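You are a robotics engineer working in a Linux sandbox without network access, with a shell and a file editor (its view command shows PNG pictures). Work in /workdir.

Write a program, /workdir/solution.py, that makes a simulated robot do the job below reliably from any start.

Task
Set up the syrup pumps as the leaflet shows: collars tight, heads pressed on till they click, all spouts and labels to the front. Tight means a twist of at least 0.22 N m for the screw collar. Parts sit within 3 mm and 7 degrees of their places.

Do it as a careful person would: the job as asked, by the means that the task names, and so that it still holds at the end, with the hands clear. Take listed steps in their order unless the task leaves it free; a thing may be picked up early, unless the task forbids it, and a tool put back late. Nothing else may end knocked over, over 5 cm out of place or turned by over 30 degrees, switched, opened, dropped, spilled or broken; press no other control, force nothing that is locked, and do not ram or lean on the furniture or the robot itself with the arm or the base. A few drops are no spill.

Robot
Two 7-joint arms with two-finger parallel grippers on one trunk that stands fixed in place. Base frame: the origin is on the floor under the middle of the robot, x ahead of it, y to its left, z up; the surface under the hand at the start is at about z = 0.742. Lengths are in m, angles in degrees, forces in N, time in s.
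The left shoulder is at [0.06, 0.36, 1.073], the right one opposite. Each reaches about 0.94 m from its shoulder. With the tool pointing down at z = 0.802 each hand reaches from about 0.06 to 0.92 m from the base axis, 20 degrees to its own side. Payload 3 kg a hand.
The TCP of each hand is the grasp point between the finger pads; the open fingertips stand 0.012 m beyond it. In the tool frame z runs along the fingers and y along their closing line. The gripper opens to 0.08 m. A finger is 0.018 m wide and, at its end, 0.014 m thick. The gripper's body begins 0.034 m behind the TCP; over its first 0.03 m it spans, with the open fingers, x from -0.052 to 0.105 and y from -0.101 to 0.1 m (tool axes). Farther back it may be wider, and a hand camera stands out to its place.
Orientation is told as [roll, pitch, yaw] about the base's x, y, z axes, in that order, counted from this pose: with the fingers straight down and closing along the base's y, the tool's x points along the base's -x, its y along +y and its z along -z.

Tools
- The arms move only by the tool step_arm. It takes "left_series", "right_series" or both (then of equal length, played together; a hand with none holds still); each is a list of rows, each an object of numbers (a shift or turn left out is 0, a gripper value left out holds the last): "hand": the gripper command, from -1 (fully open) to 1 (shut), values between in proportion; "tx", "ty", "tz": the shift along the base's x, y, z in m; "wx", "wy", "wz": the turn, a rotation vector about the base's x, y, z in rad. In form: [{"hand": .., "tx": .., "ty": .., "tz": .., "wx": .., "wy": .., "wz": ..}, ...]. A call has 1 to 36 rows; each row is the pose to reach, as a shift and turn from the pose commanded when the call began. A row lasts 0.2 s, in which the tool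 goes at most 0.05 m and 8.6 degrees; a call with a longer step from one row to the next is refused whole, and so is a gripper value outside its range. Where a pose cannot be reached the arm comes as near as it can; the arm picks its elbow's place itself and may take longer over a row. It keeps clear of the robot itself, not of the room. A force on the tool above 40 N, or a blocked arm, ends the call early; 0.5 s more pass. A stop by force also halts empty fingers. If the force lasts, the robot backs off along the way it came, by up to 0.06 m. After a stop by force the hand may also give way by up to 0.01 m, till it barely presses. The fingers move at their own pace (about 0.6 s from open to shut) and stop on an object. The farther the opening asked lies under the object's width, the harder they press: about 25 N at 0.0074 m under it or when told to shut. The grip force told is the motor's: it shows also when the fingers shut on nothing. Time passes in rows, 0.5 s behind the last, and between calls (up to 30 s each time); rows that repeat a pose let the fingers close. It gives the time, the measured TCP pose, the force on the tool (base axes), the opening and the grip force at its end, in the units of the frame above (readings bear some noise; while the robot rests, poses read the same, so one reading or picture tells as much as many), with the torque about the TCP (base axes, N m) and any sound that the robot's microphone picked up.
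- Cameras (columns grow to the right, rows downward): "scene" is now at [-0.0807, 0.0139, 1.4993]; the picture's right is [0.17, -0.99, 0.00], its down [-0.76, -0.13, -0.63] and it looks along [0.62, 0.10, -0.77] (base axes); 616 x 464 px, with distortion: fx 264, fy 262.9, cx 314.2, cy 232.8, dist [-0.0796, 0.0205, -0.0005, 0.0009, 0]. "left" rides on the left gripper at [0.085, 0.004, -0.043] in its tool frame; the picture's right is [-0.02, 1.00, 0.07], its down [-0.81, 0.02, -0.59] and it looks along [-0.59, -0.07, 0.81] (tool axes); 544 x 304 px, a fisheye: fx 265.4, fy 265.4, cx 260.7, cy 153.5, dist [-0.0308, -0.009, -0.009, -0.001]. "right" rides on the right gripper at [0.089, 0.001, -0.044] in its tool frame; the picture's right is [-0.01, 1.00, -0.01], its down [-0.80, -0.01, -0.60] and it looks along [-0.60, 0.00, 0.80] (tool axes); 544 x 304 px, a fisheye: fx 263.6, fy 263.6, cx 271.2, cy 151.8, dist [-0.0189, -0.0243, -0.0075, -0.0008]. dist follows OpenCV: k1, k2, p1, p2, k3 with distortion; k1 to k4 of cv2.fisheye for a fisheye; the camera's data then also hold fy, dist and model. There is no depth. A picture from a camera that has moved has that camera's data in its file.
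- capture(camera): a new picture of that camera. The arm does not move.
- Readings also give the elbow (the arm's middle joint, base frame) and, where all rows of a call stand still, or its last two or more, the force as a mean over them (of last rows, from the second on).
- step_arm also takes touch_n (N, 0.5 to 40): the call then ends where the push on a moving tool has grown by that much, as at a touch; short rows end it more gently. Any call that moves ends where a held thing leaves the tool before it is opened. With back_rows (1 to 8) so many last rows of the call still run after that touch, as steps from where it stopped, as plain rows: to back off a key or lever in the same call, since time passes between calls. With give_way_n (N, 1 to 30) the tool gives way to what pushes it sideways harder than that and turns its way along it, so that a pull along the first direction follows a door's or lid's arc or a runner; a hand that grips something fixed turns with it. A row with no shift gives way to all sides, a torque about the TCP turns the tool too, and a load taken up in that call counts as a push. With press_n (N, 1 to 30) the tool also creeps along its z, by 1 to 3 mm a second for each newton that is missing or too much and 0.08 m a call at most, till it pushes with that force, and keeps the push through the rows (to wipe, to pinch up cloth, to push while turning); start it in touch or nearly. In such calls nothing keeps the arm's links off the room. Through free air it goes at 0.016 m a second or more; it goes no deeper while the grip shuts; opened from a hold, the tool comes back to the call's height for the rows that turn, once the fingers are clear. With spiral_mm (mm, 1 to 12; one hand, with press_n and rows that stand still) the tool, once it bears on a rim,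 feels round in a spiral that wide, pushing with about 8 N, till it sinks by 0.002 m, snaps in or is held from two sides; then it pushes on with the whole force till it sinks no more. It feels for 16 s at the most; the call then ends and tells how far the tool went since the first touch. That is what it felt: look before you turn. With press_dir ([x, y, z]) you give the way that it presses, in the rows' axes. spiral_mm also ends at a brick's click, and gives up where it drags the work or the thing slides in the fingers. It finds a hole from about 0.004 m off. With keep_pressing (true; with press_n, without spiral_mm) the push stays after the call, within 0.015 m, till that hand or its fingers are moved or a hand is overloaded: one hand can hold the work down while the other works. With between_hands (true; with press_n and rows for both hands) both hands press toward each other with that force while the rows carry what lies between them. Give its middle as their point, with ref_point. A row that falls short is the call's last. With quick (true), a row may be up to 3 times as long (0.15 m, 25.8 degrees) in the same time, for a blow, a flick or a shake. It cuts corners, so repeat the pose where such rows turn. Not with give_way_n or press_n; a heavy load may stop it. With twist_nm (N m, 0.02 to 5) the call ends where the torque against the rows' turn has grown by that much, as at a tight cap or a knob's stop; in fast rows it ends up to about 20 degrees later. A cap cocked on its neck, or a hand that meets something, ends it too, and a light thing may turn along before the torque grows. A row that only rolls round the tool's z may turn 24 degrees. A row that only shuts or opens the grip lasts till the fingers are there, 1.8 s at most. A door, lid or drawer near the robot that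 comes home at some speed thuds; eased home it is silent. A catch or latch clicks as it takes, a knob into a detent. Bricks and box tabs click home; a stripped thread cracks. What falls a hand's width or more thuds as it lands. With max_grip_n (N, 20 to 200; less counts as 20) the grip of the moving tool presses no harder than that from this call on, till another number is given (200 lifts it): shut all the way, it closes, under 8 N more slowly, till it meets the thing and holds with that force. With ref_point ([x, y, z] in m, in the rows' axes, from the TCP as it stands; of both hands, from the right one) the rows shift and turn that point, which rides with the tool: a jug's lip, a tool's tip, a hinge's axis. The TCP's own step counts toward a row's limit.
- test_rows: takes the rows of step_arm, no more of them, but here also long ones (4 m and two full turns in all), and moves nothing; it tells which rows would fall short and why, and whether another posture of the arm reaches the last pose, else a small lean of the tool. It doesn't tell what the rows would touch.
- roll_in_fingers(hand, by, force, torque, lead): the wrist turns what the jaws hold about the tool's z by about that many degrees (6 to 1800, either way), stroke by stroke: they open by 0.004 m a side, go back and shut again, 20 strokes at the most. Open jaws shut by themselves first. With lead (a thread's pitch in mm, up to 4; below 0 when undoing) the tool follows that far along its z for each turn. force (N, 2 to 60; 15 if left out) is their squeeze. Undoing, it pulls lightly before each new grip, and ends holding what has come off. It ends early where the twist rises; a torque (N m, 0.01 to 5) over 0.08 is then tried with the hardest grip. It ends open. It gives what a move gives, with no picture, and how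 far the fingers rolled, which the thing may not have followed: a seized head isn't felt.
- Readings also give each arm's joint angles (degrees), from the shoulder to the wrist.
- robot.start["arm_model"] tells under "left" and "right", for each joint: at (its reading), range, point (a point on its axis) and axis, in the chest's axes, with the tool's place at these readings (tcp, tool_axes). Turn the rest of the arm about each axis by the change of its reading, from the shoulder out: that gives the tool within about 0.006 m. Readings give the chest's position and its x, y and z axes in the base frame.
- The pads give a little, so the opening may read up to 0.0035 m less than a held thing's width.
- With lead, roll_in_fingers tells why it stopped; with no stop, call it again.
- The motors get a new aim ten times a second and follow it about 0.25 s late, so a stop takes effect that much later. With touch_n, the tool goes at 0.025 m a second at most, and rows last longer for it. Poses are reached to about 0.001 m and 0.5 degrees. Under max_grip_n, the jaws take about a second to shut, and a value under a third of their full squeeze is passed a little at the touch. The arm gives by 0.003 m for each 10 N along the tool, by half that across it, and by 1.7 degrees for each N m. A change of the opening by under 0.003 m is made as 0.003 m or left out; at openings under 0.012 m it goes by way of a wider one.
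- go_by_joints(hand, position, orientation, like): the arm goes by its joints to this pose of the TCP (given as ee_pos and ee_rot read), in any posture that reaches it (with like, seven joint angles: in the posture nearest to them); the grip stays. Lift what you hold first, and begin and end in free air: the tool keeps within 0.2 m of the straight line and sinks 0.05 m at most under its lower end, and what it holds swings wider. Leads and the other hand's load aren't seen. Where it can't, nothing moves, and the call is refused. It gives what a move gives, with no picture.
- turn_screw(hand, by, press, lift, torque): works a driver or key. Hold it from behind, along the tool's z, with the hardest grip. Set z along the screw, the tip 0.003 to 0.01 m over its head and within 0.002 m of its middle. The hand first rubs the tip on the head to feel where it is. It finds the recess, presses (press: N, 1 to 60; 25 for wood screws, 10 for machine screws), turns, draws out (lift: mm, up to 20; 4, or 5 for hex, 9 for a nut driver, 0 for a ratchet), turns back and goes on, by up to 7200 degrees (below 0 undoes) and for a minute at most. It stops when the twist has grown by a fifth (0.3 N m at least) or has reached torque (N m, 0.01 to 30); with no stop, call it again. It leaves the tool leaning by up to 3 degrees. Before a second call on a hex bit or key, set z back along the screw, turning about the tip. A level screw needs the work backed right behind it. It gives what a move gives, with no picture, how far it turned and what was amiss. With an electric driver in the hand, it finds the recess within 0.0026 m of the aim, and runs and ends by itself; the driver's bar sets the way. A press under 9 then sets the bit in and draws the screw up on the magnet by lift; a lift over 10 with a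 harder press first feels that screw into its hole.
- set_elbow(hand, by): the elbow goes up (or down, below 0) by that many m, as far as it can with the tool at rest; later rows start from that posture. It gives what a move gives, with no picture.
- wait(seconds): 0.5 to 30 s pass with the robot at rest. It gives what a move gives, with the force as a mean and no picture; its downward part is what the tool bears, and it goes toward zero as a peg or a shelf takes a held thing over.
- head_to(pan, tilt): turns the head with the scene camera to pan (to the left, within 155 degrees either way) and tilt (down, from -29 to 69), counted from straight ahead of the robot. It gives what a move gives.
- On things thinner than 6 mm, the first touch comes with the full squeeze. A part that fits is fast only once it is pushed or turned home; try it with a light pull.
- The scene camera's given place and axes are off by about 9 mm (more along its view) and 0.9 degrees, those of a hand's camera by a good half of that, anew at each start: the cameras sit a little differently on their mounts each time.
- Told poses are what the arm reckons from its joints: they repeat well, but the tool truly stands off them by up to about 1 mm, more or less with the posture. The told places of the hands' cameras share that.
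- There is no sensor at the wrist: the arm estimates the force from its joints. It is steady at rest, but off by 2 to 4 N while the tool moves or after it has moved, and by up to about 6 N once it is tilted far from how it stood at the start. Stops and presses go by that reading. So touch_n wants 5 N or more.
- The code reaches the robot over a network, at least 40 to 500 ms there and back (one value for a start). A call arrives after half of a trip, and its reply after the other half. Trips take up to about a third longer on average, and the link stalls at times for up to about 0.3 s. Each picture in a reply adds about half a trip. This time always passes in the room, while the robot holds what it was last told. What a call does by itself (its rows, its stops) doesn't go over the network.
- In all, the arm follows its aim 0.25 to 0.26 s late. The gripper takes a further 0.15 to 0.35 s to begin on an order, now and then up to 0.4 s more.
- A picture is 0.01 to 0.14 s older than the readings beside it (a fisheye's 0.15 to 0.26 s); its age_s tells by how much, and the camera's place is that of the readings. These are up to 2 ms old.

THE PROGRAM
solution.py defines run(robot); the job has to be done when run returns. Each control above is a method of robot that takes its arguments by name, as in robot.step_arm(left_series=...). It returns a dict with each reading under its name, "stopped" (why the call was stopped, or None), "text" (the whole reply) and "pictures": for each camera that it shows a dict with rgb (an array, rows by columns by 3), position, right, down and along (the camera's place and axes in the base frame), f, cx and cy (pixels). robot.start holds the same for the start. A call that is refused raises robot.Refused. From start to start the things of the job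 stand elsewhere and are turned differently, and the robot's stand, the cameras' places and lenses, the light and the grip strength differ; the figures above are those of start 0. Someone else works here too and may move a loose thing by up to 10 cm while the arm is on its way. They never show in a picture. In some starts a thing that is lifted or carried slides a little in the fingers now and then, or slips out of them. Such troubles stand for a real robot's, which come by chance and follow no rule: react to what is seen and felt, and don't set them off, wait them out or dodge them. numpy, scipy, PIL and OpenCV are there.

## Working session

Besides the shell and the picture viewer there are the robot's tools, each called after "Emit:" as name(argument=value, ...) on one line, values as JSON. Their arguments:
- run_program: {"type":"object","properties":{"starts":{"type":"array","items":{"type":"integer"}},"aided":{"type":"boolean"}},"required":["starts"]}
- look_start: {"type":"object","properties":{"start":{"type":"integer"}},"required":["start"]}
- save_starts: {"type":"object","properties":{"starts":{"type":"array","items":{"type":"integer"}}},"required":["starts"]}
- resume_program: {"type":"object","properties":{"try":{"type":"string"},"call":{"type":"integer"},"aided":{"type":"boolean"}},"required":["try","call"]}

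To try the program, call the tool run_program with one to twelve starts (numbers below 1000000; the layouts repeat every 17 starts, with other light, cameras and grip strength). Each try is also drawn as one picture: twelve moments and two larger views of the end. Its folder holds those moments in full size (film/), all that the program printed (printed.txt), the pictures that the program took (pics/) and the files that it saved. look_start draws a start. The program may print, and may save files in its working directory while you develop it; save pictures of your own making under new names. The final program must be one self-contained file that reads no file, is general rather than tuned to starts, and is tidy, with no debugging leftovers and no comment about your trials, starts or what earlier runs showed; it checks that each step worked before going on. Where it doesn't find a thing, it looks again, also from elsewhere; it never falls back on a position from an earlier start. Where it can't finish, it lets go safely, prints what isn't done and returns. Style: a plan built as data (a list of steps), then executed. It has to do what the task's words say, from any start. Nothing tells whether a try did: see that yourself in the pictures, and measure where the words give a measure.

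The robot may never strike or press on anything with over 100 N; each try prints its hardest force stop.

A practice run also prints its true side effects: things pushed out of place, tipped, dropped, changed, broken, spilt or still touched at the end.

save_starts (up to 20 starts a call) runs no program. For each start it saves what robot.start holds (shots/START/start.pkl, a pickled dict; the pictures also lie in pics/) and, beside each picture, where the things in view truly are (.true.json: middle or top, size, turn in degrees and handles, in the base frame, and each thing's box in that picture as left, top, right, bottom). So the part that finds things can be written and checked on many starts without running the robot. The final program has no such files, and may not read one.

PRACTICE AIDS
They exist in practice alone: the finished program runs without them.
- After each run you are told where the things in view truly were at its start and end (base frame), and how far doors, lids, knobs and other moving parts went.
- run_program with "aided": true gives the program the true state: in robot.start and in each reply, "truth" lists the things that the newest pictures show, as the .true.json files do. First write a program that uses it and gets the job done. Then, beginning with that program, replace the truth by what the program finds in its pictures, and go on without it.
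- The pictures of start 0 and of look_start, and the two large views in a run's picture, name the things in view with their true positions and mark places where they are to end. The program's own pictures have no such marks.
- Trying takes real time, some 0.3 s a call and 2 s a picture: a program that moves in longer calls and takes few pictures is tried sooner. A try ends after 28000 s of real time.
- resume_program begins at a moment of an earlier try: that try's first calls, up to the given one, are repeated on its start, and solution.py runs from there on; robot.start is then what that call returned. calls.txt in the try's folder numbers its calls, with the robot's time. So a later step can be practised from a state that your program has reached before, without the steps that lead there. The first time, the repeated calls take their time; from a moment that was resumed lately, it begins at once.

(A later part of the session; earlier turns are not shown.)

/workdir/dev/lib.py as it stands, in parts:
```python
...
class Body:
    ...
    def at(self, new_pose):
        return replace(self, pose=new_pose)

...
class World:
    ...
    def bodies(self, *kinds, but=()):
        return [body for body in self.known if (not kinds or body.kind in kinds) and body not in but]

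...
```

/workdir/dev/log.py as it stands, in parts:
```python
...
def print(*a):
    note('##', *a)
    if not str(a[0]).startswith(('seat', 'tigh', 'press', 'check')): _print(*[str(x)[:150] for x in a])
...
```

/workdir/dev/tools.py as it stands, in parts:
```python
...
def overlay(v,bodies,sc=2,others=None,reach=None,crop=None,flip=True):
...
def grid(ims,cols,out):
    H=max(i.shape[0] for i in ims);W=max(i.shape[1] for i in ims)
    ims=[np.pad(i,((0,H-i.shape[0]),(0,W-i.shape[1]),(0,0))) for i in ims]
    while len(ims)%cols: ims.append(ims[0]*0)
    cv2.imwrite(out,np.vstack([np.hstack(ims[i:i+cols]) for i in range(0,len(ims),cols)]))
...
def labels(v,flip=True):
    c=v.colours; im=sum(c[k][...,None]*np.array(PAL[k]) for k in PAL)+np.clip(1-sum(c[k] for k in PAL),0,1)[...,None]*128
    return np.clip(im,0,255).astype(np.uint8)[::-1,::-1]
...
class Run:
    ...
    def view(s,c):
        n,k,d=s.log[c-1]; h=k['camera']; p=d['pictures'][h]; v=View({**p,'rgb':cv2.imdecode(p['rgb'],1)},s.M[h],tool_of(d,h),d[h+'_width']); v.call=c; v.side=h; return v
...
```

```bash
cd /workdir && cat src/70_handling.py; cat dev/tools.py | head -120
```

```text
# ---------------------------------------------------------------------------------------------- handling

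@dataclass(frozen=True)
class Seat:
    """How a kind of part sits on the thing under it. Lengths are in mm."""
    base: str
    x: float
    z: float
    spins: tuple        # turns about the vertical that leave it right
    rim: float          # how far above the seat it can first meet something
    leeway: float       # up to this height above the seat it has gone in
    askew: float = 6.5  # by how many degrees it may seem to be turned


ANY_SPIN = tuple(range(0, 360, 30))
SEATS = {
    "trough": Seat("rack", TRAY_X, FLOOR, (0, 180), 8, 2.7),
    "plate": Seat("rack", SLOT_X, FLOOR, (0,), 14, 4),
    "bottle": Seat("rack", POCKET_X, FLOOR, (0,), 33, 4),
    "stem": Seat("bottle", 0, 11, ANY_SPIN, 109, 4),
    "collar": Seat("stem", 0, 103, ANY_SPIN, 60, 12),
    "head": Seat("stem", 0, 144, (0,), 17, 8.5, askew=3),
}
STEM_TOP, THREAD_PITCH, THREAD_TRAVEL, UPSIDE_DOWN_PROUD = 155.0, 3.0, 7.5, 14.5
PLACE_TOLERANCE, TIGHT = 3 * MM, 0.22
CLINGING_FORCE, CLICK_FORCE = 8, 30

# The offsets from which a part feels for its seat, one after the other.
OFFSETS = [0 * X, 0 * X, *directions(Z, 2.2 * MM * Y, (0, 120, 240, 180, 300, 60))]

# How far a load may be expected to lie off in the fingers, and how it may have slid (mm) and swung in them.
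IN_HAND_SLACK = np.array([1 * MM, 0.1 * MM, 1 * MM, 0.003, 0.01, 0.003])
SLIDES = [(0, angle) for angle in (0, -8, 8, -17, 17, -30, 30)] + [(slide, 0) for slide in (7, 14, 21, 28)]


class Hands:
    """Takes parts, seats them, screws and presses."""

    def __init__(self, rig):
        self.rig, self.world, self.planner = rig, rig.world, rig.planner
        self.origin = None      # where the latest part was taken

    def sits(self, part, goal):
        """Whether the part is in its seat."""
        seat, offset = SEATS[part.kind], part.pose[:3, 3] - goal[:3, 3]
        if seat.spins == ANY_SPIN:
            offset = part.to_base(part.shape.high * Z) - part.at(goal).to_base(part.shape.high * Z)
            angle = angle_between(part.pose[:3, 2], Z)
        else:
            angle = min(gap_between(part.pose, goal @ turn(Z, spin))[1] for spin in seat.spins)
        return (np.linalg.norm(offset[:2]) < PLACE_TOLERANCE and -10 * MM < offset[2] < seat.leeway * MM
                and angle < seat.askew)

    @staticmethod
    def standoff(part, tool):
        """The shift back along the tool that brings the fingertips clear of the part."""
        local = apply(inverse(tool), part.to_base(part.shape.cloud))
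        return shift((local[np.abs(local[:, 0]) < 0.03, 2].min(initial=0.0) - (FINGERTIP + 12) * MM) * Z)

    @staticmethod
    def shut(part, arm, grip):
        """Shuts the fingers on the part, which they centre and square up."""
        arm.set_opening(0)
        if not grip.width * (0.6 if grip.rough else 1) - 4.5 * MM < arm.opening < grip.width + 2.5 * MM:
            part.lost = True
            raise Trouble(f"the fingers did not close on the {part.kind}")
        slip = (inverse(part.pose @ grip.tool) @ arm.pose)[:3, 3] * (1, 0, 1)
        arm.load, arm.grip = part, replace(grip, tool=grip.tool @ shift(slip))

    def take(self, part, arm, grip):
        """Takes the part, after a look from just above it that it is still there."""
        back = self.standoff(part, part.pose @ grip.tool) @ shift(-0.02 * grip.rough * Z)
        opening = self.planner.opening_for(part, part.pose @ grip.tool, grip.width)
        with self.planner.trying(part.pose @ grip.tool):
            self.rig.travel(arm, part.pose @ grip.tool @ back, opening)
        if not self.world.confirm(part, [arm.picture()]):
            raise Trouble(f"the {part.kind} is no longer where it was")
        self.origin = part.pose
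        with self.planner.trying(part.pose @ grip.tool):
            arm.creep(part.pose @ grip.tool)
            self.shut(part, arm, grip)
        if grip.rough:
            arm.move(arm.pose @ back)

    def hand_over(self, first, second):
        """Passes the load from the arm of the first leg to that of the second."""
        giver, taker, part = first.arm, second.arm, first.arm.load
        approach = second.grip.tool @ shift(-0.08 * Z)
        self.rig.travel(giver, first.place @ giver.grip.tool)
        self.measure_load(giver)
        giver.move(first.place @ giver.grip.tool)
        self.rig.travel(taker, part.pose @ approach, second.grip.width + 4 * LEAST_GAP, alone=False)
        self.measure_load(giver, doubt=0.04, views=[taker.picture()])
        with self.planner.trying(first.place @ first.grip.tool):
            if room_between(giver.grip, second.grip) < 0:
                raise Trouble(f"the {part.kind} has turned too far in the fingers")
            taker.move(part.pose @ approach)
            taker.creep(part.pose @ second.grip.tool)
            self.shut(part, taker, second.grip)
        self.let_go(giver)
        giver.move(giver.pose @ shift(-0.05 * Z))

    def measure_load(self, arm, doubt=0.17, views=()):
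        """Finds how the load lies in the fingers. It counts as slid or swung if that fits better by the doubt."""
        part, views, tool = arm.load, [arm.picture(), *views], arm.pose
        others = self.world.bodies(but=[part]) + [views[0].fingers]
        lever = np.eye(6)
        lever[:3, 3:] = np.cross(part.pose[:3, 3] - tool[:3, 3], np.eye(3))
        spread = lever @ np.kron(np.eye(2), tool[:3, :3]) * IN_HAND_SLACK
        if part.kind == "head" or arm.grip.rough:
            spread[:, [3, 5]] *= 10
        slack, held = spread @ spread.T, part.at(part.pose)
        merits = {held: fit(held, views, others, slack, (5, 4, 4, 3, 3), stray=0.4 * MM)}
        downward = tool[2, 1] * tool[:3, 1] - Z
        for slide, angle in SLIDES:
            slid = part.at(shift(slide * MM * downward) @ tool @ turn(Y, angle) @ inverse(tool) @ part.pose)
            merit = fit(slid, views, others, 9 * slack, (15, 11, 8, 6, 4, 3, 3), stray=0.4 * MM)
            distance, swung = gap_between(slid.pose @ arm.grip.tool, tool)
            merits[slid] = merit - doubt - swung / 300 - 50 * distance * merits[held]
        part.pose = max(merits, key=merits.get).pose
        arm.grip = replace(arm.grip, tool=inverse(part.pose) @ tool)

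    def lower(self, arm, goal):
        """Lowers the load till it sits at the goal, feeling round in a spiral where it bears on a rim.

        A head only gets a light push there, as stirring the stem would work the collar loose."""
        part, seat = arm.load, SEATS[arm.load.kind]
        deep_enough = goal[2, 3] + seat.leeway * MM * part.scale + arm.grip.drop / 1.5
        height = seat.rim * MM * part.scale + 12 * MM
        self.rig.cross(arm, shift(height * Z) @ goal @ arm.grip.tool)
        self.measure_load(arm)
        with self.planner.trying(goal @ arm.grip.tool):
            for offset in OFFSETS:
                seated = shift(offset) @ goal @ arm.grip.tool
                if clearance(shift(arm.grip.drop * Z) @ seated, arm.grip.width, self.world.cloud([part])) < -2 * MM:
                    raise Trouble(f"the {part.kind} has slid too far in the fingers")
                self.rig.descend(arm, shift(height * Z) @ seated)
                arm.creep(shift(height * Z) @ seated)
                touched = arm.feel(shift((arm.grip.drop or -2 * MM) * Z) @ seated)
                on_rim = touched and (arm.grip.drop or part.pose[2, 3] > deep_enough)
                if on_rim and part.kind == "head":
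                    arm.press_down(10)
                elif on_rim:
                    arm.spiral()
                if part.pose[2, 3] < deep_enough:
                    return
                arm.move(shift(6 * MM * Z) @ arm.pose)
                self.measure_load(arm, doubt=0.04)
                height = part.pose[2, 3] - goal[2, 3]
            raise Trouble(f"the {part.kind} does not go into its seat")

    def let_go(self, arm):
        """Opens the fingers, rocks them loose if a pad clings to the load, and draws them back from it."""
        part, arm.load = arm.load, None
        opening = self.planner.opening_for(part, arm.pose, max(arm.opening, arm.grip.width))
        arm.set_opening(opening)
        for axis, angle in ((Z, 3), (Y, 3), (Z, 5), (Y, 5)):
            if arm.opening < opening - 4 * MM or abs(arm.reading("wrist_force") @ arm.pose[:3, 1]) > CLINGING_FORCE:
                arm.follow([arm.aim @ turn(axis, angle * step) for step in (1, 2, 3, 2, 1, 0, -1, -2, -3, -2, -1, 0)])
        arm.move(arm.pose @ self.standoff(part, arm.pose))

    def set_down(self, arm, place):
        """Lowers the load onto the table at the place and lets it go."""
        part = arm.load
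        self.rig.cross(arm, place @ arm.grip.tool)
        self.measure_load(arm)
        self.rig.descend(arm, shift(25 * MM * Z) @ place @ arm.grip.tool)
        arm.feel(shift(-1.5 * MM * Z) @ place @ arm.grip.tool)
        self.let_go(arm)
        part.pose, part.steady = place, False

    def put_down(self, arm):
        """Puts the load back where it was taken or on a free place, or else on whatever is under it."""
        part, arm.grip = arm.load, replace(arm.grip, drop=0.0)
        places = [self.origin, *self.world.free_places(part)]
        costs = self.planner.costs(part, places, [arm.grip])[self.rig.arms.index(arm), :, 0]
        costs[0] += -2 if self.origin[2, 2] > 0.99 and not arm.grip.rough else np.inf
        with suppress(Trouble):
            if np.isinf(costs.min()):
                self.rig.travel(arm, shift((places[1] - part.pose)[:3, 3] * (1, 1, 0)) @ arm.pose)
            elif costs.argmin():
                self.set_down(arm, places[costs.argmin()])
            else:
                self.lower(arm, self.origin)
                self.let_go(arm)
                part.pose = self.origin
        if arm.load is not None:
            arm.feel(shift((self.world.table - arm.pose[2, 3]) * Z) @ arm.pose)
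            self.let_go(arm)

    def bring(self, part, goal):
        """Brings the part to its seat, or to where it can be taken in a better grip. A head is pressed on at once."""
        legs, seated = self.planner.legs(part, [goal @ turn(Z, spin) for spin in SEATS[part.kind].spins])
        self.take(part, legs[0].arm, legs[0].grip)
        if len(legs) > 1:
            self.hand_over(*legs)
        arm, place, clicks = legs[-1].arm, legs[-1].place, self.rig.link.clicks
        if not seated:
            self.set_down(arm, place)
            return
        self.lower(arm, place)
        if part.kind == "head":
            arm.press_down(CLICK_FORCE)
            part.fast, part.steady = self.rig.link.clicks > clicks, False
        self.let_go(arm)
        if part.kind == "head" and not part.fast:
            self.press(part, place)
        part.pose = pose(place[:3, :3], (*part.pose[:2, 3], place[2, 3]))

    @staticmethod
    def upright_tool(arm, point):
        """The pose straight down at the point that leaves the wrist in the middle of its range."""
        tools = [shift(point) @ turn(Z, yaw) @ DOWN for yaw in range(0, 360, 15)]
        return tools[np.argmin(np.abs(np.degrees(arm.kinematics.solve(tools)[0][:, 6]) - WRIST_MIDDLE))]

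    def stand_over(self, point, opening):
        """Brings the TCP of the handier arm to the point, straight from above; returns that arm."""
        arm = max(self.rig.arms, key=lambda arm: arm.spare([self.upright_tool(arm, point)])[0])
        self.rig.travel(arm, self.upright_tool(arm, point), opening)
        return arm

    @staticmethod
    def run_down(arm, point):
        """Rolls the collar between the fingers till the twist rises, for five turns at most."""
        for _ in range(10):
            arm.move(pose(arm.pose[:3, :3], point + THREAD_PITCH * MM / 2 * Z))
            reply = arm.command("roll_in_fingers", hand=arm.side, by=180, force=15, torque=0.4, lead=THREAD_PITCH)
            if reply["stopped"]:
                return

    @staticmethod
    def sound(arm, depth):
        """The height of what the fingertips meet within this depth under them."""
        tool = arm.aim
        touched, height = arm.feel(shift(-depth * Z) @ tool), arm.pose[2, 3] - FINGERTIP * MM - REBOUND
        arm.move(tool)
        if not touched:
            raise Trouble("the fingertips met nothing")
        return height

    @staticmethod
    def wind_up(arm):
        """Grips the collar and turns on till it is well tight or the fingers slip; returns the twist that it bore.

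        The torque reading has an offset, which is taken in the same turn with the fingers open."""
        opening, idle, gripped = arm.opening, arm.roll(4, 1.5), []
        arm.set_opening(0)
        while len(gripped) < 6 or (len(gripped) < 16 and np.mean(gripped[-6:]) - np.mean(idle) < 2 * TIGHT):
            gripped += arm.roll(2, 3.5)
        arm.set_opening(opening)
        return np.convolve(gripped, np.ones(6) / 6, "valid").max() - np.mean(idle + arm.roll(4, 1.5))

    def tighten(self, collar, stem):
        """Runs the collar down its thread, feels that it is down, and winds it tight, with the palm over the stem."""
        point = stem.to_base(STEM_TOP * MM * Z) - (PALM - 2) * MM * Z
        point[:2] = (point + collar.middle)[:2] / 2
        down = shift((*point[:2], self.world.seat_pose("collar", stem, 0)[2, 3] - THREAD_TRAVEL * MM * collar.scale))
        opening = 2 * collar.shape.high[0] * collar.scale + 12 * MM
        arm = self.stand_over(point + THREAD_PITCH * MM / 2 * Z, opening)
        self.run_down(arm, point)
        arm.move(self.upright_tool(arm, point + 28 * MM * Z))
        arm.set_opening(24 * MM)
        proud = self.sound(arm, 31 * MM) - collar.at(down).corners[:, 2].max()
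        if proud > UPSIDE_DOWN_PROUD * MM * collar.scale:
            collar.pose = shift((proud + collar.shape.high[2] * collar.scale) * Z) @ down @ turn(X, 180)
        if proud > THREAD_PITCH * MM:
            raise Trouble("the collar's thread does not take")
        collar.pose, collar.fast, stem.fast = down, True, True
        arm.set_opening(opening)
        for margin in (0.05, 0.03, 0.01):
            arm.move(self.upright_tool(arm, point))
            if self.wind_up(arm) > TIGHT + margin:
                return
        raise Trouble("the collar does not come tight")

    def press(self, head, goal):
        """Presses the head home and level with the shut fingertips, harder if it has yet to click."""
        top = head.at(goal).to_base(head.shape.high * Z)
        arm, clicks = self.stand_over(top + (FINGERTIP + 22) * MM * Z, opening=0), self.rig.link.clicks
        tool = arm.aim
        if not arm.feel(shift(-28 * MM * Z) @ tool):
            head.fast = False
            raise Trouble("the head was not felt")
        arm.press_down(CLICK_FORCE + (-10 if head.fast else 5))
        head.fast |= self.rig.link.clicks > clicks
        arm.move(tool)
        if self.sound(arm, 28 * MM) > top[2] + 2.5 * MM and not head.fast:
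            raise Trouble("the head does not click")
        head.pose, head.fast = shift(goal[:3, 3]) @ turn(Z, heading(head.pose[:3, 0])), True

    def turn_spout(self, head, goal):
        """Turns a head that is fast on its stem to the front, by its knob."""
        knob, opening = head.to_base((head.shape.high - 1.5 * MM) * Z), 2 * head.shape.high[0] + 14 * MM
        ways = [[shift(knob) @ turn(Z, heading(place[:3, 0]) + side) @ DOWN for place in (head.pose, goal)]
                for side in (0, 180)]
        arm, (start, end) = max(itertools.product(self.rig.arms, ways), key=lambda way: way[0].spare(way[1]).min())
        self.rig.travel(arm, start, opening)
        arm.set_opening(0)
        arm.move(end)
        arm.set_opening(opening)
import sys,pickle,time,glob,json; sys.path.insert(0,'/workdir/dev')
import lib
FLAVOURS=("maple","berry","honey")
from lib import *
np.set_printoptions(suppress=True,linewidth=200)
def overlay(v,bodies,sc=2,others=None,reach=None,crop=None,flip=True):
    im=cv2.resize(np.clip(v.image,0,255).astype(np.uint8)[...,::-1],None,fx=sc,fy=sc,interpolation=cv2.INTER_CUBIC)
    for b in bodies:
        e=visible_edges(b,v,[o for o in (others or bodies) if o is not b],b.kind in('rack','trough'),2000)
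        for p in e.pixels: cv2.circle(im,tuple(np.int32(((p+.5)*sc-.5)*16)),10,(0,255,0),-1,cv2.LINE_AA,4)
        if reach:
            o,m=match_edges(b,v,e,reach)
            for p,w in zip(e.pixels+e.normals*o[:,None],m):
                if w>.3: cv2.circle(im,tuple(np.int32(((p+.5)*sc-.5)*16)),8,(0,0,255),-1,cv2.LINE_AA,4)
    if crop:
        c=v.project(bodies[0].middle)[0]*sc; im=cv2.getRectSubPix(im,(crop[0],crop[1]),(float(round(np.clip(c[0],0,im.shape[1]-1))),float(round(np.clip(c[1],0,im.shape[0]-1)))))
    return np.ascontiguousarray(im[::-1,::-1] if flip else im)
def grid(ims,cols,out):
    H=max(i.shape[0] for i in ims);W=max(i.shape[1] for i in ims)
    ims=[np.pad(i,((0,H-i.shape[0]),(0,W-i.shape[1]),(0,0))) for i in ims]
    while len(ims)%cols: ims.append(ims[0]*0)
    cv2.imwrite(out,np.vstack([np.hstack(ims[i:i+cols]) for i in range(0,len(ims),cols)]))
def truth_bodies(truth):
    s=[t['size'][0]/.22 for t in truth if 'trough' in t['name']]+[t['size'][2]/.155 for t in truth if 'stem' in t['name']][:1]; s=np.mean(s); out=[]
    for t in truth:
        if t['name'].split()[-1] not in('trough','plate','bottle','stem','collar','head'): continue
        a,k=t['name'].split(); sh=shape_of(k); R=turn(Z,t['yaw']+(90 if k!='plate' else 90))
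        b=Body(k,sh,shift(t['centre'])@R@shift(-s*sh.middle),s,COLOURS[k],a if a in FLAVOURS else None); b.tilt=t['tilt']; out.append(b)
    return out
def tool_of(r,h): return pose(Rotation.from_euler('xyz',r[h+'_ee_rot'],degrees=True).as_matrix(),r[h+'_ee_pos'])@DOWN
SURV=[34,35,36,20,21,22,23,24,25,26,27,28,29,30,31]
def load_survey(n):
    d=pickle.load(open(glob.glob(f'/workdir/runs/00[67]_start{n}/survey.pkl')[-1],'rb')); M={h:Mount() for h in SIDES}; V=[]
    for x in d[1:]:
        h=x['cam']; V.append(View(x['pic'],M[h],tool_of(x['read'],h),.08)); V[-1].side=h
    return V,M,d[0]['truth']
PAL=dict(vivid=(60,0,255),dark=(0,0,0),white=(255,255,255),wood=(0,170,0),table=(200,120,60))
def labels(v,flip=True):
    c=v.colours; im=sum(c[k][...,None]*np.array(PAL[k]) for k in PAL)+np.clip(1-sum(c[k] for k in PAL),0,1)[...,None]*128
    return np.clip(im,0,255).astype(np.uint8)[::-1,::-1]
def load_cal(n):
    V,M,T=load_survey(n); W=World(); W.scale,W.table,rp,m=pickle.load(open('/workdir/tmp/cals.pkl','rb'))[n]; W.table_slack=1e-6
    for h in M: M[h].error,M[h].table_tint=m[h]; M[h].known=True
    W.known.append(replace(W.new_body('rack'),pose=rp)); return W,V,T
def best_views(b,V,k=1): return sorted([v for v in V if v.unhidden(b.to_base(b.shape.corners),[]).all()] or V,key=lambda v:np.linalg.norm(v.eye-b.middle))[:k]
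from scipy.spatial import cKDTree
def paramfit(P,mk,inst,reaches,slack=LEVEL_SLACK,spacing=4.):
    """inst: (body, views, others)"""
    K=list(P); n=len(K); S=lambda P:Shape(mk(type('g',(),P)),spacing)
    for reach in reaches:
        sh=S(P); tree=cKDTree(sh.edge_points); D=[]
        for k in K:
            s2=S({**P,k:P[k]+.002}); dd,i=cKDTree(s2.edge_points).query(sh.edge_points); D.append(np.where(dd[:,None]<1e-5,(s2.edge_points[i]-sh.edge_points)/.002,0))
        D=np.array(D); N=n+6*len(inst); A=np.zeros((N,N)); g=np.zeros(N); A[range(n),range(n)]=.5; res=[]
        for j,(b,V,oth) in enumerate(inst):
            b.shape=sh; Db=b.scale*D@b.pose[:3,:3].T; wv=n+6*j+np.arange(6); wh=np.r_[np.arange(n),wv]; A[wv,wv]+=1/slack**2; ws=[]
            for v in V:
                e,o,w=edge_equations(b,v,oth,reach); idx=tree.query(b.to_model(e.points))[1]
                rows=np.column_stack([np.einsum('kni,ni->nk',Db[:,idx],e.gains),motion_rows(e,b.pose[:3,3])])
                A[np.ix_(wh,wh)]+=.25*rows.T@(rows*w[:,None]); g[wh]+=.25*rows.T@(o*w); ws+=list(w)
            res.append(np.mean(ws))
        st=np.linalg.solve(A,g)
        for i,k in enumerate(K): P[k]+=st[i]
        for j,(b,V,oth) in enumerate(inst): b.pose=nudged(b.pose,st[n+6*j:][:6])
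    print(np.round(res,2),{k:round(float(x),1) for k,x in P.items()})
def line_pose(bs,z):
    p=np.array(sorted([b.pose[:3,3] for b in bs],key=lambda c:c[1])); return shift((*(p[0]+p[-1])[:2]/2,z))@turn(Z,heading(p[-1]-p[0])-90)
def err(b,T):
    c=[t for t in T if t['name'].endswith(b.kind) and (not b.flavour or b.flavour in t['name'])]
    if not c: return None
    t=min(c,key=lambda t:np.linalg.norm(b.middle-t['centre'])); per={'trough':180,'stem':1e-9,'collar':1e-9}.get(b.kind,360)
    return np.r_[(b.middle-t['centre'])*1e3,(heading(-b.pose[:3,1])-t['yaw']+per/2)%per-per/2,angle_between(b.pose[:3,2],Z)-t['tilt']].round(1)
def load_found(n): return [Body(k,shape_of(k),p,s,COLOURS[k],f) for k,f,p,s in pickle.load(open(f'/workdir/tmp/found{n}.pkl','rb'))]
def crops(b,views,oth,size=95,sc=2,reach=None):
    ims=[]
    for v in views:
        p=np.clip(v.project(b.middle)[0],size/2-5,v.size-size/2+5).round()
        for im in(overlay(v,[b] if reach else [],sc,oth,reach,flip=False),cv2.resize(labels(v)[::-1,::-1],None,fx=sc,fy=sc)): ims.append(cv2.getRectSubPix(im,(int(size*sc),)*2,tuple(map(float,p*sc))))
    return ims
class Run:
    """Run('014_start3'): .view(call) .world(i snap) .snaps .truth(call)"""
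    def __init__(s,name):
        s.name=name; d=pickle.load(open(glob.glob(f'/workdir/runs/*{name}/log.pkl')[-1],'rb')); s.__dict__.update(log=d['log'],snaps=d['snaps'],start=d['start'],w=d['world'],homes=d.get('homes'))
        s.M={h:Mount(e,True,t) for h,(e,t) in d['mounts'].items()}; s.caps=[i+1 for i,l in enumerate(s.log) if l[0]=='capture']
        cur=dict(s.start)
        for l in s.log: cur.update(l[2]); l[2].update({k:v for k,v in cur.items() if k.startswith(('left_','right_'))})
    @lru_cache(40)
    def view(s,c):
        n,k,d=s.log[c-1]; h=k['camera']; p=d['pictures'][h]; v=View({**p,'rgb':cv2.imdecode(p['rgb'],1)},s.M[h],tool_of(d,h),d[h+'_width']); v.call=c; v.side=h; return v
    def truth(s,c): return s.log[c-1][2].get('truth')
    def at(s,c,tag=None):
        return s.state([x for x in s.snaps if x[0]<=c and tag in(None,x[1])][-1])
    def state(s,x):
        W=World(); W.table,W.scale,W.outline,W.bare=(*s.w,None)[:4]; W.table_slack=1e-6
        W.known=[Body(k,shape_of(k),p,sc,COLOURS[k],f,*r) for k,f,p,sc,*r in x[2]]
        return W,(W.known[x[3]] if x[3] is not None else None),[s.view(i) for i in x[4]]
def fake_rig(r,W):
    class F: start=r.start; Refused=KeyError
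    rig=Rig(F); rig.world=rig.planner.world=W
    for a,h in zip(rig.arms,r.homes): a.home=h; a.mount=r.M[a.side]
    return rig
```

```bash
cd /workdir && cat src/30_fit.py src/35_search.py; cat tmp/tsv.py; cat dev/par.sh; dev/L 039_start87 0 100 200 | head -30
```

```text
# ---------------------------------------------------------------------------------------------- edge fitting

@dataclass
class Edges:
    """Points on a body's edges as one picture shows them."""
    points: np.ndarray      # in the base frame
    pixels: np.ndarray
    normals: np.ndarray     # across the edge in the picture, outward on an outline
    gains: np.ndarray       # pixels along the normal for each m that the point moves
    outline: np.ndarray     # whether the body ends here


def visible_edges(body, view, others, inner=False, limit=260):
    """Points on the body's outline and, if asked, on its inner edges."""
    shape, eye = body.shape, view.eye
    sight = body.to_model(eye) - shape.edge_points
    facing = np.einsum("nij,nj->ni", shape.edge_normals, sight) > 0
    sharp = np.einsum("ni,ni->n", shape.edge_normals[:, 0], shape.edge_normals[:, 1]) < 0.5
    rim = facing[:, 0] != facing[:, 1]
    chosen = np.flatnonzero(rim | (sharp & facing[:, 0] & inner))
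    outward = unit(shape.edge_normals[chosen].sum(1)) @ body.pose[:3, :3].T
    points = body.to_base(shape.edge_points[chosen])
    across = unit(np.cross(shape.edge_directions[chosen] @ body.pose[:3, :3].T, points - eye))
    across *= np.where(np.einsum("ni,ni->n", across, outward) < 0, -1, 1)[:, None]
    probes = points + 0.4 * MM * np.where(rim[chosen, None], across, outward)
    own = body.entry(eye, probes)
    keep = np.flatnonzero(own > 1 if inner else np.isinf(own))
    keep = keep[view.unhidden(probes[keep] + 1.5 * MM * unit(eye - probes[keep]), others, 0.5 * MM,
                              fingers=body is not view.pads)]
    keep = keep[::len(keep) // (limit * (3 if inner else 1)) + 1]
    points, across = points[keep], across[keep]
    pixels = view.project(points)[0]
    slopes = (view.project(points[:, None] + 0.1 * MM * np.eye(3))[0] - pixels[:, None]) / (0.1 * MM)
    along = np.einsum("nij,ni->nj", slopes, np.cross(across, points - eye))
    normals = unit(along[:, ::-1] * (1, -1))
    normals *= np.where(np.einsum("nij,ni,nj->n", slopes, across, normals) < 0, -1, 1)[:, None]
    return Edges(points, pixels, normals, np.einsum("nij,nj->ni", slopes, normals), np.isinf(own[keep]))


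def match_edges(body, view, edges, reach):
    """How many pixels along its normal each edge lies in the picture, and how clear it is there (0 to 1)."""
    steps = np.arange(-reach - 2.0, reach + 2.1, 0.5)
    line = edges.pixels[:, None] + steps[:, None] * edges.normals[:, None]
    aside = 1.5 * (edges.normals[:, ::-1] * (1, -1))[:, None]
    profile = sum(view.sample(view.light, line + side * aside) for side in (-1, 0, 1)) / 3
    change = np.linalg.norm(profile[:, 4:-2] - profile[:, 2:-4], axis=-1)
    before, peak, after = change[:, :-2], change[:, 1:-1], change[:, 2:]
    logs = np.log(profile ** (1 / GAMMA) + 25)
    contrast = np.linalg.norm(logs[:, 6:-2] - logs[:, 2:-6], axis=-1)
    own = view.sample(view.colours[body.colour] - view.colours["table"], line)
    if body.colour == "dark":
        own = 0.3 * own - logs @ (-1, 0.7, 2)
    right_way = np.where(edges.outline[:, None], np.clip(0.4 + 1.2 * (own[:, :-8] - own[:, 8:]), 0.1, 1), 1)
    merit = ((peak >= before) & (peak > after)) * right_way * contrast ** 2 / (contrast ** 2 + 0.09 ** 2)
    offsets = steps[4:-4]
    best = np.argmax(merit ** 2 * contrast ** 0.3 * np.exp(-(offsets / reach) ** 2), axis=1)
    at = np.arange(len(best)), best
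    bend = np.minimum(before[at] - 2 * peak[at] + after[at], -1e-6)
    return offsets[best] + np.clip(0.25 * (before[at] - after[at]) / bend, -0.5, 0.5), merit[at]


def edge_equations(body, view, others, reach):
    """Edges, their offsets in the picture, and robust weights."""
    inner = body.kind in ("rack", "trough") and reach <= 3
    edges = visible_edges(body, view, [other for other in others if other is not body], inner)
    offsets, merit = match_edges(body, view, edges, reach)
    return edges, offsets, merit / (1 + (offsets / (0.3 * reach)) ** 2)


def motion_rows(edges, pivot):
    """How each edge offset answers to a twist about the pivot."""
    return np.hstack([edges.gains, np.cross(edges.points - pivot, edges.gains)])


def fit(body, views, others, slack, reaches, stray=0.6 * MM):
    """Moves the body onto its edges in the views; returns the share of its visible edges that they confirm.

    slack is how far each part of a twist may be expected to go (or their covariance), and stray how far the body
    may seem to lie off in a single view."""
    start, strays, confirmed = body.pose, np.zeros((len(views), 3)), 0.0
    prior = np.eye(6 + strays.size) / stray ** 2
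    prior[:6, :6] = np.linalg.inv(np.diag(np.square(slack)) if np.ndim(slack) == 1 else slack)
    for reach in reaches:
        normal, pull = prior.copy(), prior @ np.r_[twist_between(body.pose, start), -strays.ravel()]
        seen = confirmed = 0.0
        for i, view in enumerate(views):
            edges, offsets, weights = edge_equations(body.at(shift(strays[i]) @ body.pose), view, others, reach)
            rows = np.hstack([motion_rows(edges, body.pose[:3, 3]), edges.gains])
            where = np.r_[:6, 6 + 3 * i:9 + 3 * i]
            normal[np.ix_(where, where)] += EDGE_TRUST * rows.T @ (rows * weights[:, None])
            pull[where] += EDGE_TRUST * rows.T @ (offsets * weights)
            seen, confirmed = seen + len(weights), confirmed + weights.sum()
        step = np.linalg.solve(normal, pull)
        body.pose, strays = nudged(body.pose, step[:6]), strays + step[6:].reshape(-1, 3)
        confirmed /= max(seen, 12)
    return confirmed


def calibrate(world, views, bodies, reaches):
    """Fits the bodies' places, the kit's scale, the table's height and the cameras' mounts to all views at once.

    Each hand's own finger pads help, since they are where the tool is."""
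    mounts = list({id(view.mount): view.mount for view in views}.values())
    column = {id(thing): 2 + 6 * i for i, thing in enumerate([*mounts, *views, *bodies])}
    size = 2 + 6 * len(column)

    def block(thing):
        return column[id(thing)] + np.arange(6)

    for reach in reaches:
        normal, pull = np.zeros((size, size)), np.zeros(size)
        normal[[0, 1], [0, 1]] = 1 / np.square([0.03, world.table_slack])
        priors = [(m, MOUNT_SLACK, twist_between(m.error, pose())) for m in mounts]
        priors += [(view, WOBBLE_SLACK, -view.wobble) for view in views]
        priors += [(body, LEVEL_SLACK, np.zeros(6)) for body in bodies]
        for thing, slack, wish in priors:
            normal[block(thing), block(thing)] += 1 / slack ** 2
            pull[block(thing)] += wish / slack ** 2
        for view, body in itertools.product(views, bodies):
            edges, offsets, weights = edge_equations(body, view, world.bodies(), reach)
            camera = -motion_rows(edges, view.eye)
            growth = np.einsum("ni,ni->n", edges.gains, edges.points - (*body.pose[:2, 3], world.table))
            rows = np.column_stack([growth, edges.gains[:, 2], camera @ np.kron(np.eye(2), view.told[:3, :3]),
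                                    camera, motion_rows(edges, body.pose[:3, 3])])
            where = np.r_[0, 1, block(view.mount), block(view), block(body)]
            normal[np.ix_(where, where)] += EDGE_TRUST * rows.T @ (rows * weights[:, None])
            pull[where] += EDGE_TRUST * rows.T @ (offsets * weights)
        for view in (view for view in views if view.pads):
            edges, offsets, weights = edge_equations(view.pads, view, [], reach + 2)
            rows, where = -motion_rows(edges, view.eye), block(view.mount)
            offsets, rows = offsets + rows @ view.wobble, rows @ np.kron(np.eye(2), view.told[:3, :3])
            normal[np.ix_(where, where)] += PAD_TRUST * rows.T @ (rows * weights[:, None])
            pull[where] += PAD_TRUST * rows.T @ (offsets * weights)
        step = np.linalg.solve(normal, pull)
        world.resize(1 + step[0], step[1])
        for mount in mounts:
            mount.error = nudged(mount.error, step[block(mount)])
        for view in views:
            view.wobble = view.wobble + step[block(view)]
        for body in bodies:
            body.pose = nudged(body.pose, step[block(body)] * (1, 1, 0, 0, 0, 1))


EDGE_TRUST, PAD_TRUST = 0.25, 0.08
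MOUNT_SLACK = np.array([4 * MM] * 3 + [0.008] * 3)
WOBBLE_SLACK = np.array([0.3 * MM] * 3 + [0.0008] * 3)
LEVEL_SLACK = np.array([10 * MM, 10 * MM, 0.01 * MM, 1e-4, 1e-4, 0.3])
FREE_SLACK = np.array([10 * MM, 10 * MM, 3 * MM, 0.15, 0.15, 0.3])
STILL_SLACK = np.array([0.8 * MM, 0.8 * MM, 0.01 * MM, 1e-4, 1e-4, 0.012])
NEAR, FAR = (4, 3, 3, 2, 2), (15, 11, 8, 6, 4, 3, 2, 2)



# ---------------------------------------------------------------------------------------------- searching

def colour_volume(views, colour, blockers, grid):
    """How well all the views that see a grid point agree on the colour there."""
    total, weight = np.zeros(grid.shape[:-1], np.float32), np.zeros(grid.shape[:-1], np.float32)
    for view in views:
        pixels, inside = view.project(grid)
        distance = np.linalg.norm(grid[inside] - view.eye, axis=-1)
        maps = np.dstack([np.sqrt(view.colours[colour]), view.depth_map(blockers, colour)])
        likeness, free = view.sample(maps, pixels[inside]).T
        seen = (distance < free) * 0.3 / np.maximum(distance, 0.2)
        total[inside] += seen * likeness
        weight[inside] += seen
    return (total / (weight + 0.15)) ** 3


def probe_points(body, margin, count=70):
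    """Points just inside and well outside the body, for telling its colour from its surroundings."""
    shape = body.shape
    inner, around = (body.to_base(shape.skin + depth * shape.skin_normals) for depth in (-1.5 * MM, margin))
    low, high = inner[:, 2].min() - 2 * MM, inner[:, 2].max() + 2 * MM
    around = around[(around[:, 2] > low) & (around[:, 2] < high)]
    for drop in np.arange(0, high - low, margin):
        around = around[body.distance(around - drop * Z) > 0.7 * margin]
    picker = np.random.default_rng(0)
    return picker.choice(inner, count), picker.choice(around, count)


def search(body, rests, yaws, views, blockers, region, cell):
    """Likely poses of the body with their scores, best first: rest poses, turned and shifted within the region."""
    probes = [probe_points(body.at(rest), max(6 * MM, 1.7 * cell)) for rest in rests]
    everything = np.vstack([points for both in probes for points in both])
    pad = int(np.linalg.norm(everything[:, :2], axis=1).max() / cell) + 2
    floor, storey = everything[:, 2].min(), 1.5 * cell
    xs, ys = (np.arange(low - pad * cell, high + pad * cell, cell) for low, high in zip(*region))
    zs = np.arange(floor, everything[:, 2].max() + storey, storey)
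    grid = np.stack(np.meshgrid(zs, xs, ys, indexing="ij"), -1)[..., [1, 2, 0]].astype(np.float32)
    volume = colour_volume(views, body.colour, blockers, grid)
    width, length = len(xs) - 2 * pad, len(ys) - 2 * pad
    found = []
    for rest, (inner, around) in zip(rests, probes):
        scores = np.zeros((len(yaws), width, length), np.float32)
        for score, yaw in zip(scores, yaws):
            for points, gather in ((inner, np.add), (around, np.subtract)):
                cells = (apply(turn(Z, yaw), points) - floor * Z) / (cell, cell, storey) + (pad, pad, 0)
                for i, j, k in cells.round().astype(int):
                    gather(score, volume[k, i:i + width, j:j + length], out=score)
        best = scores.max(0) / len(inner)
        peaks = np.argwhere((best == ndimage.maximum_filter(best, 9)) & (best > 0.04))
        found += [(best[i, j], shift((xs[i + pad], ys[j + pad], 0)) @ turn(Z, yaws[scores[:, i, j].argmax()]) @ rest)
                  for i, j in peaks]
    return sorted(found, key=lambda entry: -entry[0])


def tumbled(body, views, blockers, low, high, count=6):
    """Likely poses of a body that may lean in any way within the box: random ones, varied toward its colour."""
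    shape, picker, cell = body.shape, np.random.default_rng(0), np.cbrt(np.prod(high - low) / 6e5)
    grid = np.stack(np.meshgrid(*map(np.arange, low, high, [cell] * 3), indexing="ij"), -1).astype(np.float32)
    volume = colour_volume(views, body.colour, blockers, grid) + 1e-6
    likely = volume > 0.02
    volume[likely] *= np.min([other.distance(grid[likely]) for other in blockers], axis=0) > -1 * MM
    centre, some = shape.centre, picker.choice(len(shape.skin), 90)
    probes = body.scale * (shape.skin[some] - centre) + np.multiply.outer((-1.5 * MM, 7 * MM), shape.skin_normals[some])

    def scores(twists):
        turns = Rotation.from_rotvec(twists[..., 3:].reshape(-1, 3)).as_matrix()
        points = probes @ turns.swapaxes(1, 2)[:, None] + twists[..., :3].reshape(-1, 1, 1, 3)
        likeness = ndimage.map_coordinates(volume, np.moveaxis(points - low, -1, 0) / cell, order=1)
        return (likeness.mean(2) @ (1, -0.6)).reshape(twists.shape[:-1])

    odds = volume.ravel().astype(float) ** 2
    twists = np.hstack([picker.choice(grid.reshape(-1, 3), 8000, p=odds / odds.sum()),
                        Rotation.from_quat(picker.normal(size=(8000, 4))).as_rotvec()])
    twists = twists[np.argsort(-scores(twists))[:80]]
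    for spread in np.geomspace(1, 0.1, 14):
        steps = picker.normal(size=(80, 30, 6)) * np.linspace(0, spread, 30)[:, None] * np.repeat((0.012, 0.6), 3)
        twists += steps[np.arange(80), scores(twists[:, None] + steps).argmax(1)]
    chosen = []
    for twist in twists[np.argsort(-scores(twists))]:
        trial = body.at(nudged(pose(), twist) @ shift(-body.scale * centre))
        if len(chosen) < count and not any(map(trial.matches, chosen)):
            chosen.append(trial)
    return chosen


def with_look_alikes(trials):
    """The trials, and the bottles among them also in the turns that colours alone don't tell apart."""
    bottles = [trial for trial in trials if trial.kind == "bottle"]
    return trials + [trial.turned(turned, about=50 * MM * Z) for trial in bottles
                     for turned in ([turn(Z, 30), turn(Z, 60)] if trial.pose[2, 2] > 0.9 else [turn(X, 180)])]


def colour_contrast(body, places, views, others):
    """For each place, how much more the views show the body's colour within it than around it."""
    probes = body.to_model(np.stack(probe_points(body, 8 * MM)))
    likeness = colour_volume(views, body.colour, others, np.stack([body.at(p).to_base(probes) for p in places]))
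    return likeness.mean(2) @ (1, -1)


def nearest_views(views, body, others, count=6):
    points = body.to_base(body.shape.cloud[::len(body.shape.cloud) // 20])
    return sorted(views, key=lambda view: -view.unhidden(points, others).mean()
                  / np.linalg.norm(view.eye - body.middle))[:count]

import sys; sys.path.insert(0,'/workdir/dev')
from tools import *
for name in sys.argv[1:]:
    r=Run(name); s=[x for x in r.snaps if x[1]=='survey'][0]; W,_,_=r.state(s); old={b.kind:b for b in W.known}
    V=[r.view(c) for c in r.caps if c<=s[0]]; T=[t for c in r.caps if c<=s[0] for t in r.truth(c) or []]
    calibrate(W,V,W.bodies('rack'),(3,3,2,2)); W.known=W.bodies('rack','leaflet')
    for k in INVENTORY: W.gather(k,V)
    out=[f'{k} {len(W.bodies(k))}' for k in INVENTORY if len(W.bodies(k))!=INVENTORY[k]]
    for b in W.known[2:]:
        if b.kind in SEATS:
            e=err(b,T)
            if np.abs(e[:3]).max()>2.5 or abs(e[4])>5: out.append(f'{b.kind} {e.round(0)}')
        else:
            d,a=gap_between(b.pose,old[b.kind].pose) if b.kind in old else (1,1)
            if d>.003 or 3<a<177: out.append(f'{b.kind} changed {d*1e3:.0f} {a:.0f} (old tilt {angle_between(old.get(b.kind,b).pose[:3,2],Z):.0f})')
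    print(name,out,flush=True)
#!/bin/bash
# par.sh script args... : splits args over two processes
export OMP_NUM_THREADS=1 OPENBLAS_NUM_THREADS=1; s=$1; shift; a=("$@"); h=$(( (${#a[@]}+1)/2 ))
python3 $s ${a[@]:0:$h} > tmp/o1 2>&1 & python3 $s ${a[@]:$h} > tmp/o2 2>&1; wait; cat tmp/o1; grep -q Traceback tmp/o1 || cat tmp/o2
[10] rack merits [np.float64(0.55), np.float64(0.3), np.float64(0.3), np.float64(0.29), np.float64(0.28), np.float64(0.28)]
[33] rack merit 0.55
[39] step_arm left [0.5 0.0137 0.7652] F [-1.6, 0.8, 3.0] stopped in row 7 touch
[40] table 0.7465 [0.747] scale 1.03
[40] rack [0.546 0.061 0.766] 
[40] leaflet [0.837 0.284 0.884] 
[40] berry bottle [0.415 0.232 0.808] err -0.2 -0.3 -0.4 yaw -90 tilt 0/0
[40] honey bottle [0.346 0.174 0.808] err -0.5 -0.2 -0.4 yaw -90 tilt 0/0
[40] maple bottle [0.338 0.355 0.808] err -0.4 -0.1 -0.4 yaw -90 tilt 0/0
[40] stand [ 0.76 -0.126 0.806] 
[40] holder [ 0.555 -0.253 0.755] 
[40] board [0.587 0.325 0.753] 
[40] trough [ 0.44 -0.021 0.756] err 10.7 -53.5 0.3 yaw 0 tilt 0/0
[40] maple plate [ 0.555 -0.253 0.771] err -0.5 -0.2 -0.1 yaw 179 tilt 0/0
[40] berry plate [ 0.569 -0.323 0.771] err 0.7 -0.8 -0.1 yaw 0 tilt 0/0
[40] honey plate [ 0.54 -0.174 0.771] err 0.2 0.1 -0.1 yaw -0 tilt 0/0
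[40] stem [ 0.759 -0.126 0.833] err -0.5 0.4 -0.3 yaw 0 tilt 0/0
[40] stem [ 0.742 -0.183 0.833] err -0.4 -0.1 -0.3 yaw -0 tilt 0/0
[40] stem [ 0.777 -0.068 0.833] err -0.8 -0.0 -0.3 yaw -0 tilt 0/0
[40] collar [ 0.429 -0.391 0.757] err -0.2 -0.5 -0.0 yaw -0 tilt 0/0
[40] collar [ 0.408 -0.2 0.757] err -0.4 -0.4 -0.0 yaw -0 tilt 0/0
[40] collar [0.597 0.379 0.772] err 143.6 495.8 14.9 yaw -0 tilt 90/0
[40] head [0.567 0.465 0.76 ] err -0.8 -0.4 0.3 yaw -0 tilt 0/0
[40] head [0.54 0.309 0.771] err -0.4 0.2 0.4 yaw 0 tilt 1/0
[40] head [0.477 0.202 0.76 ] err -62.9 -107.1 -10.7 yaw 36 tilt 180/0
[44] STEP seat trough (bay 2) t 149 cpu 102
[48] seems gone trough
[48] confirm False 0.22 moved 0.0 0.0 err 10.7 -53.5 0.3 yaw 0 tilt 0/0
[52] remeasure True 0.25 0.26 moved 0.7 0.6 err 10.0 -53.7 0.3 yaw 1 tilt 0/0
[52] legs [('left', 3, 2, 'lean', 0, [0.494, 0.054, 0.752])] True from [ 0.439 -0.022 0.756]
```

```bash
cd /workdir && cat src/25_colour.py && dev/p <<'E'
r=Run('039_start87')
print(r.caps[:22])
W,_,_=r.at(40,'survey')
b=W.bodies('trough')[0]
V=[r.view(c) for c in r.caps if c<=52]
ims=[]
for v in [V[4],V[5],V[-4],V[-3]]:
    ims+= [overlay(v,[b],1,W.known),labels(v)]
grid(ims,2,'tmp/a.png')
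E
```

```text
def colour_logs(rgb):
    """Redness, yellowness and brightness; a camera's cast and the light only add to these."""
    logs = np.log(rgb + 6)
    return np.stack([logs[..., 0] - logs[..., 1], logs[..., 1] - logs[..., 2], logs.max(-1)], -1)


def rises(values, low, high):
    """0 at low, 1 at high."""
    return np.clip((values - low) / (high - low), 0, 1)


def learn_table_tint(views, height):
    """Notes on each mount how its camera shows the table top: as the most common hue in the work area."""
    area = np.stack(np.meshgrid(np.linspace(0.4, 0.8, 40), np.linspace(-0.4, 0.6, 100), [height]), -1).reshape(-1, 3)
    for mount in {view.mount for view in views}:
        samples = [view.sample(view.image, pixels[inside])
                   for view in views if view.mount is mount for pixels, inside in [view.project(area)]]
        logs = colour_logs(np.vstack(samples))
        hues = logs * (1, 1, 0.1)
        mount.table_tint = logs[::10][KDTree(hues).query_ball_point(hues[::10], 0.07, return_length=True).argmax()]
        for reach in (0.07, 0.05):
            alike = np.linalg.norm((logs - mount.table_tint)[:, :2], axis=1) < reach
            mount.table_tint = np.median(logs[alike], axis=0)


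def table_mask(logs):
    """The even stretches of a picture that have the table's colour somewhere; sheen and soft shadows belong to them."""
    smooth = cv2.GaussianBlur(logs * np.float32([2, 2, 1]), (0, 0), 1.0)
    slope = np.sqrt(sum(np.square(change).sum(-1) for change in np.gradient(smooth, axis=(0, 1))))
    tint = np.linalg.norm(smooth[..., :2], axis=-1) / 2
    stretches = ndimage.label(ndimage.binary_opening((slope < 0.028) & (tint < 0.2), np.ones((3, 3))))[0]
    typical = (tint < 0.05) & (logs[..., 2] > -0.6)
    share = np.bincount(stretches.ravel(), typical.ravel()) / np.bincount(stretches.ravel())
    return (share > 0.2)[stretches] & (stretches > 0)


def colour_maps(view):
    """For each material, how much every pixel looks like it (0 to 1). Colours count from the table's."""
    logs = (colour_logs(view.image) - view.mount.table_tint).astype(np.float32)
    table = table_mask(logs)
    red, yellow, light = np.moveaxis(logs, -1, 0)
    if table.mean() > 0.03:
        light = light - np.percentile(light[table], 60).astype(np.float32)
    warm = red + yellow
    saturation = np.maximum(warm, red + 0.1) - 0.2
    chroma = np.exp(light) * (1 - np.exp(-saturation))
    tinted = rises(warm, 0.04, 0.13)
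    vivid = rises(saturation - 0.5 * light, 0.45, 0.8) * rises(chroma, 0.15, 0.3)
    wood = (1 - vivid) * rises(saturation, 0.14, 0.3) * rises(light, -0.7, -0.3)
    maps = {"vivid": vivid, "wood": wood,
            "white": (1 - vivid) * rises(light + 0.55 * tinted, 0.15, 0.55) * rises(saturation, 0.45, 0.2),
            "metal": (1 - vivid) * rises(light + 0.55 * tinted, -0.25, 0.15) * rises(saturation, 0.6, 0.25),
            "dark": rises(chroma, 0.36, 0.2) * rises(light - tinted, -0.65, -1.3)}
    for name in ("wood", "white"):
        maps[name] = cv2.morphologyEx(maps[name], cv2.MORPH_OPEN, np.ones((3, 3)))
    return {"table": table.astype(np.float32), **{name: likeness * ~table for name, likeness in maps.items()}}

[3, 5, 8, 10, 13, 15, 17, 19, 23, 26, 29, 31, 33, 44, 46, 48, 50, 52, 56, 61, 72, 74]
```

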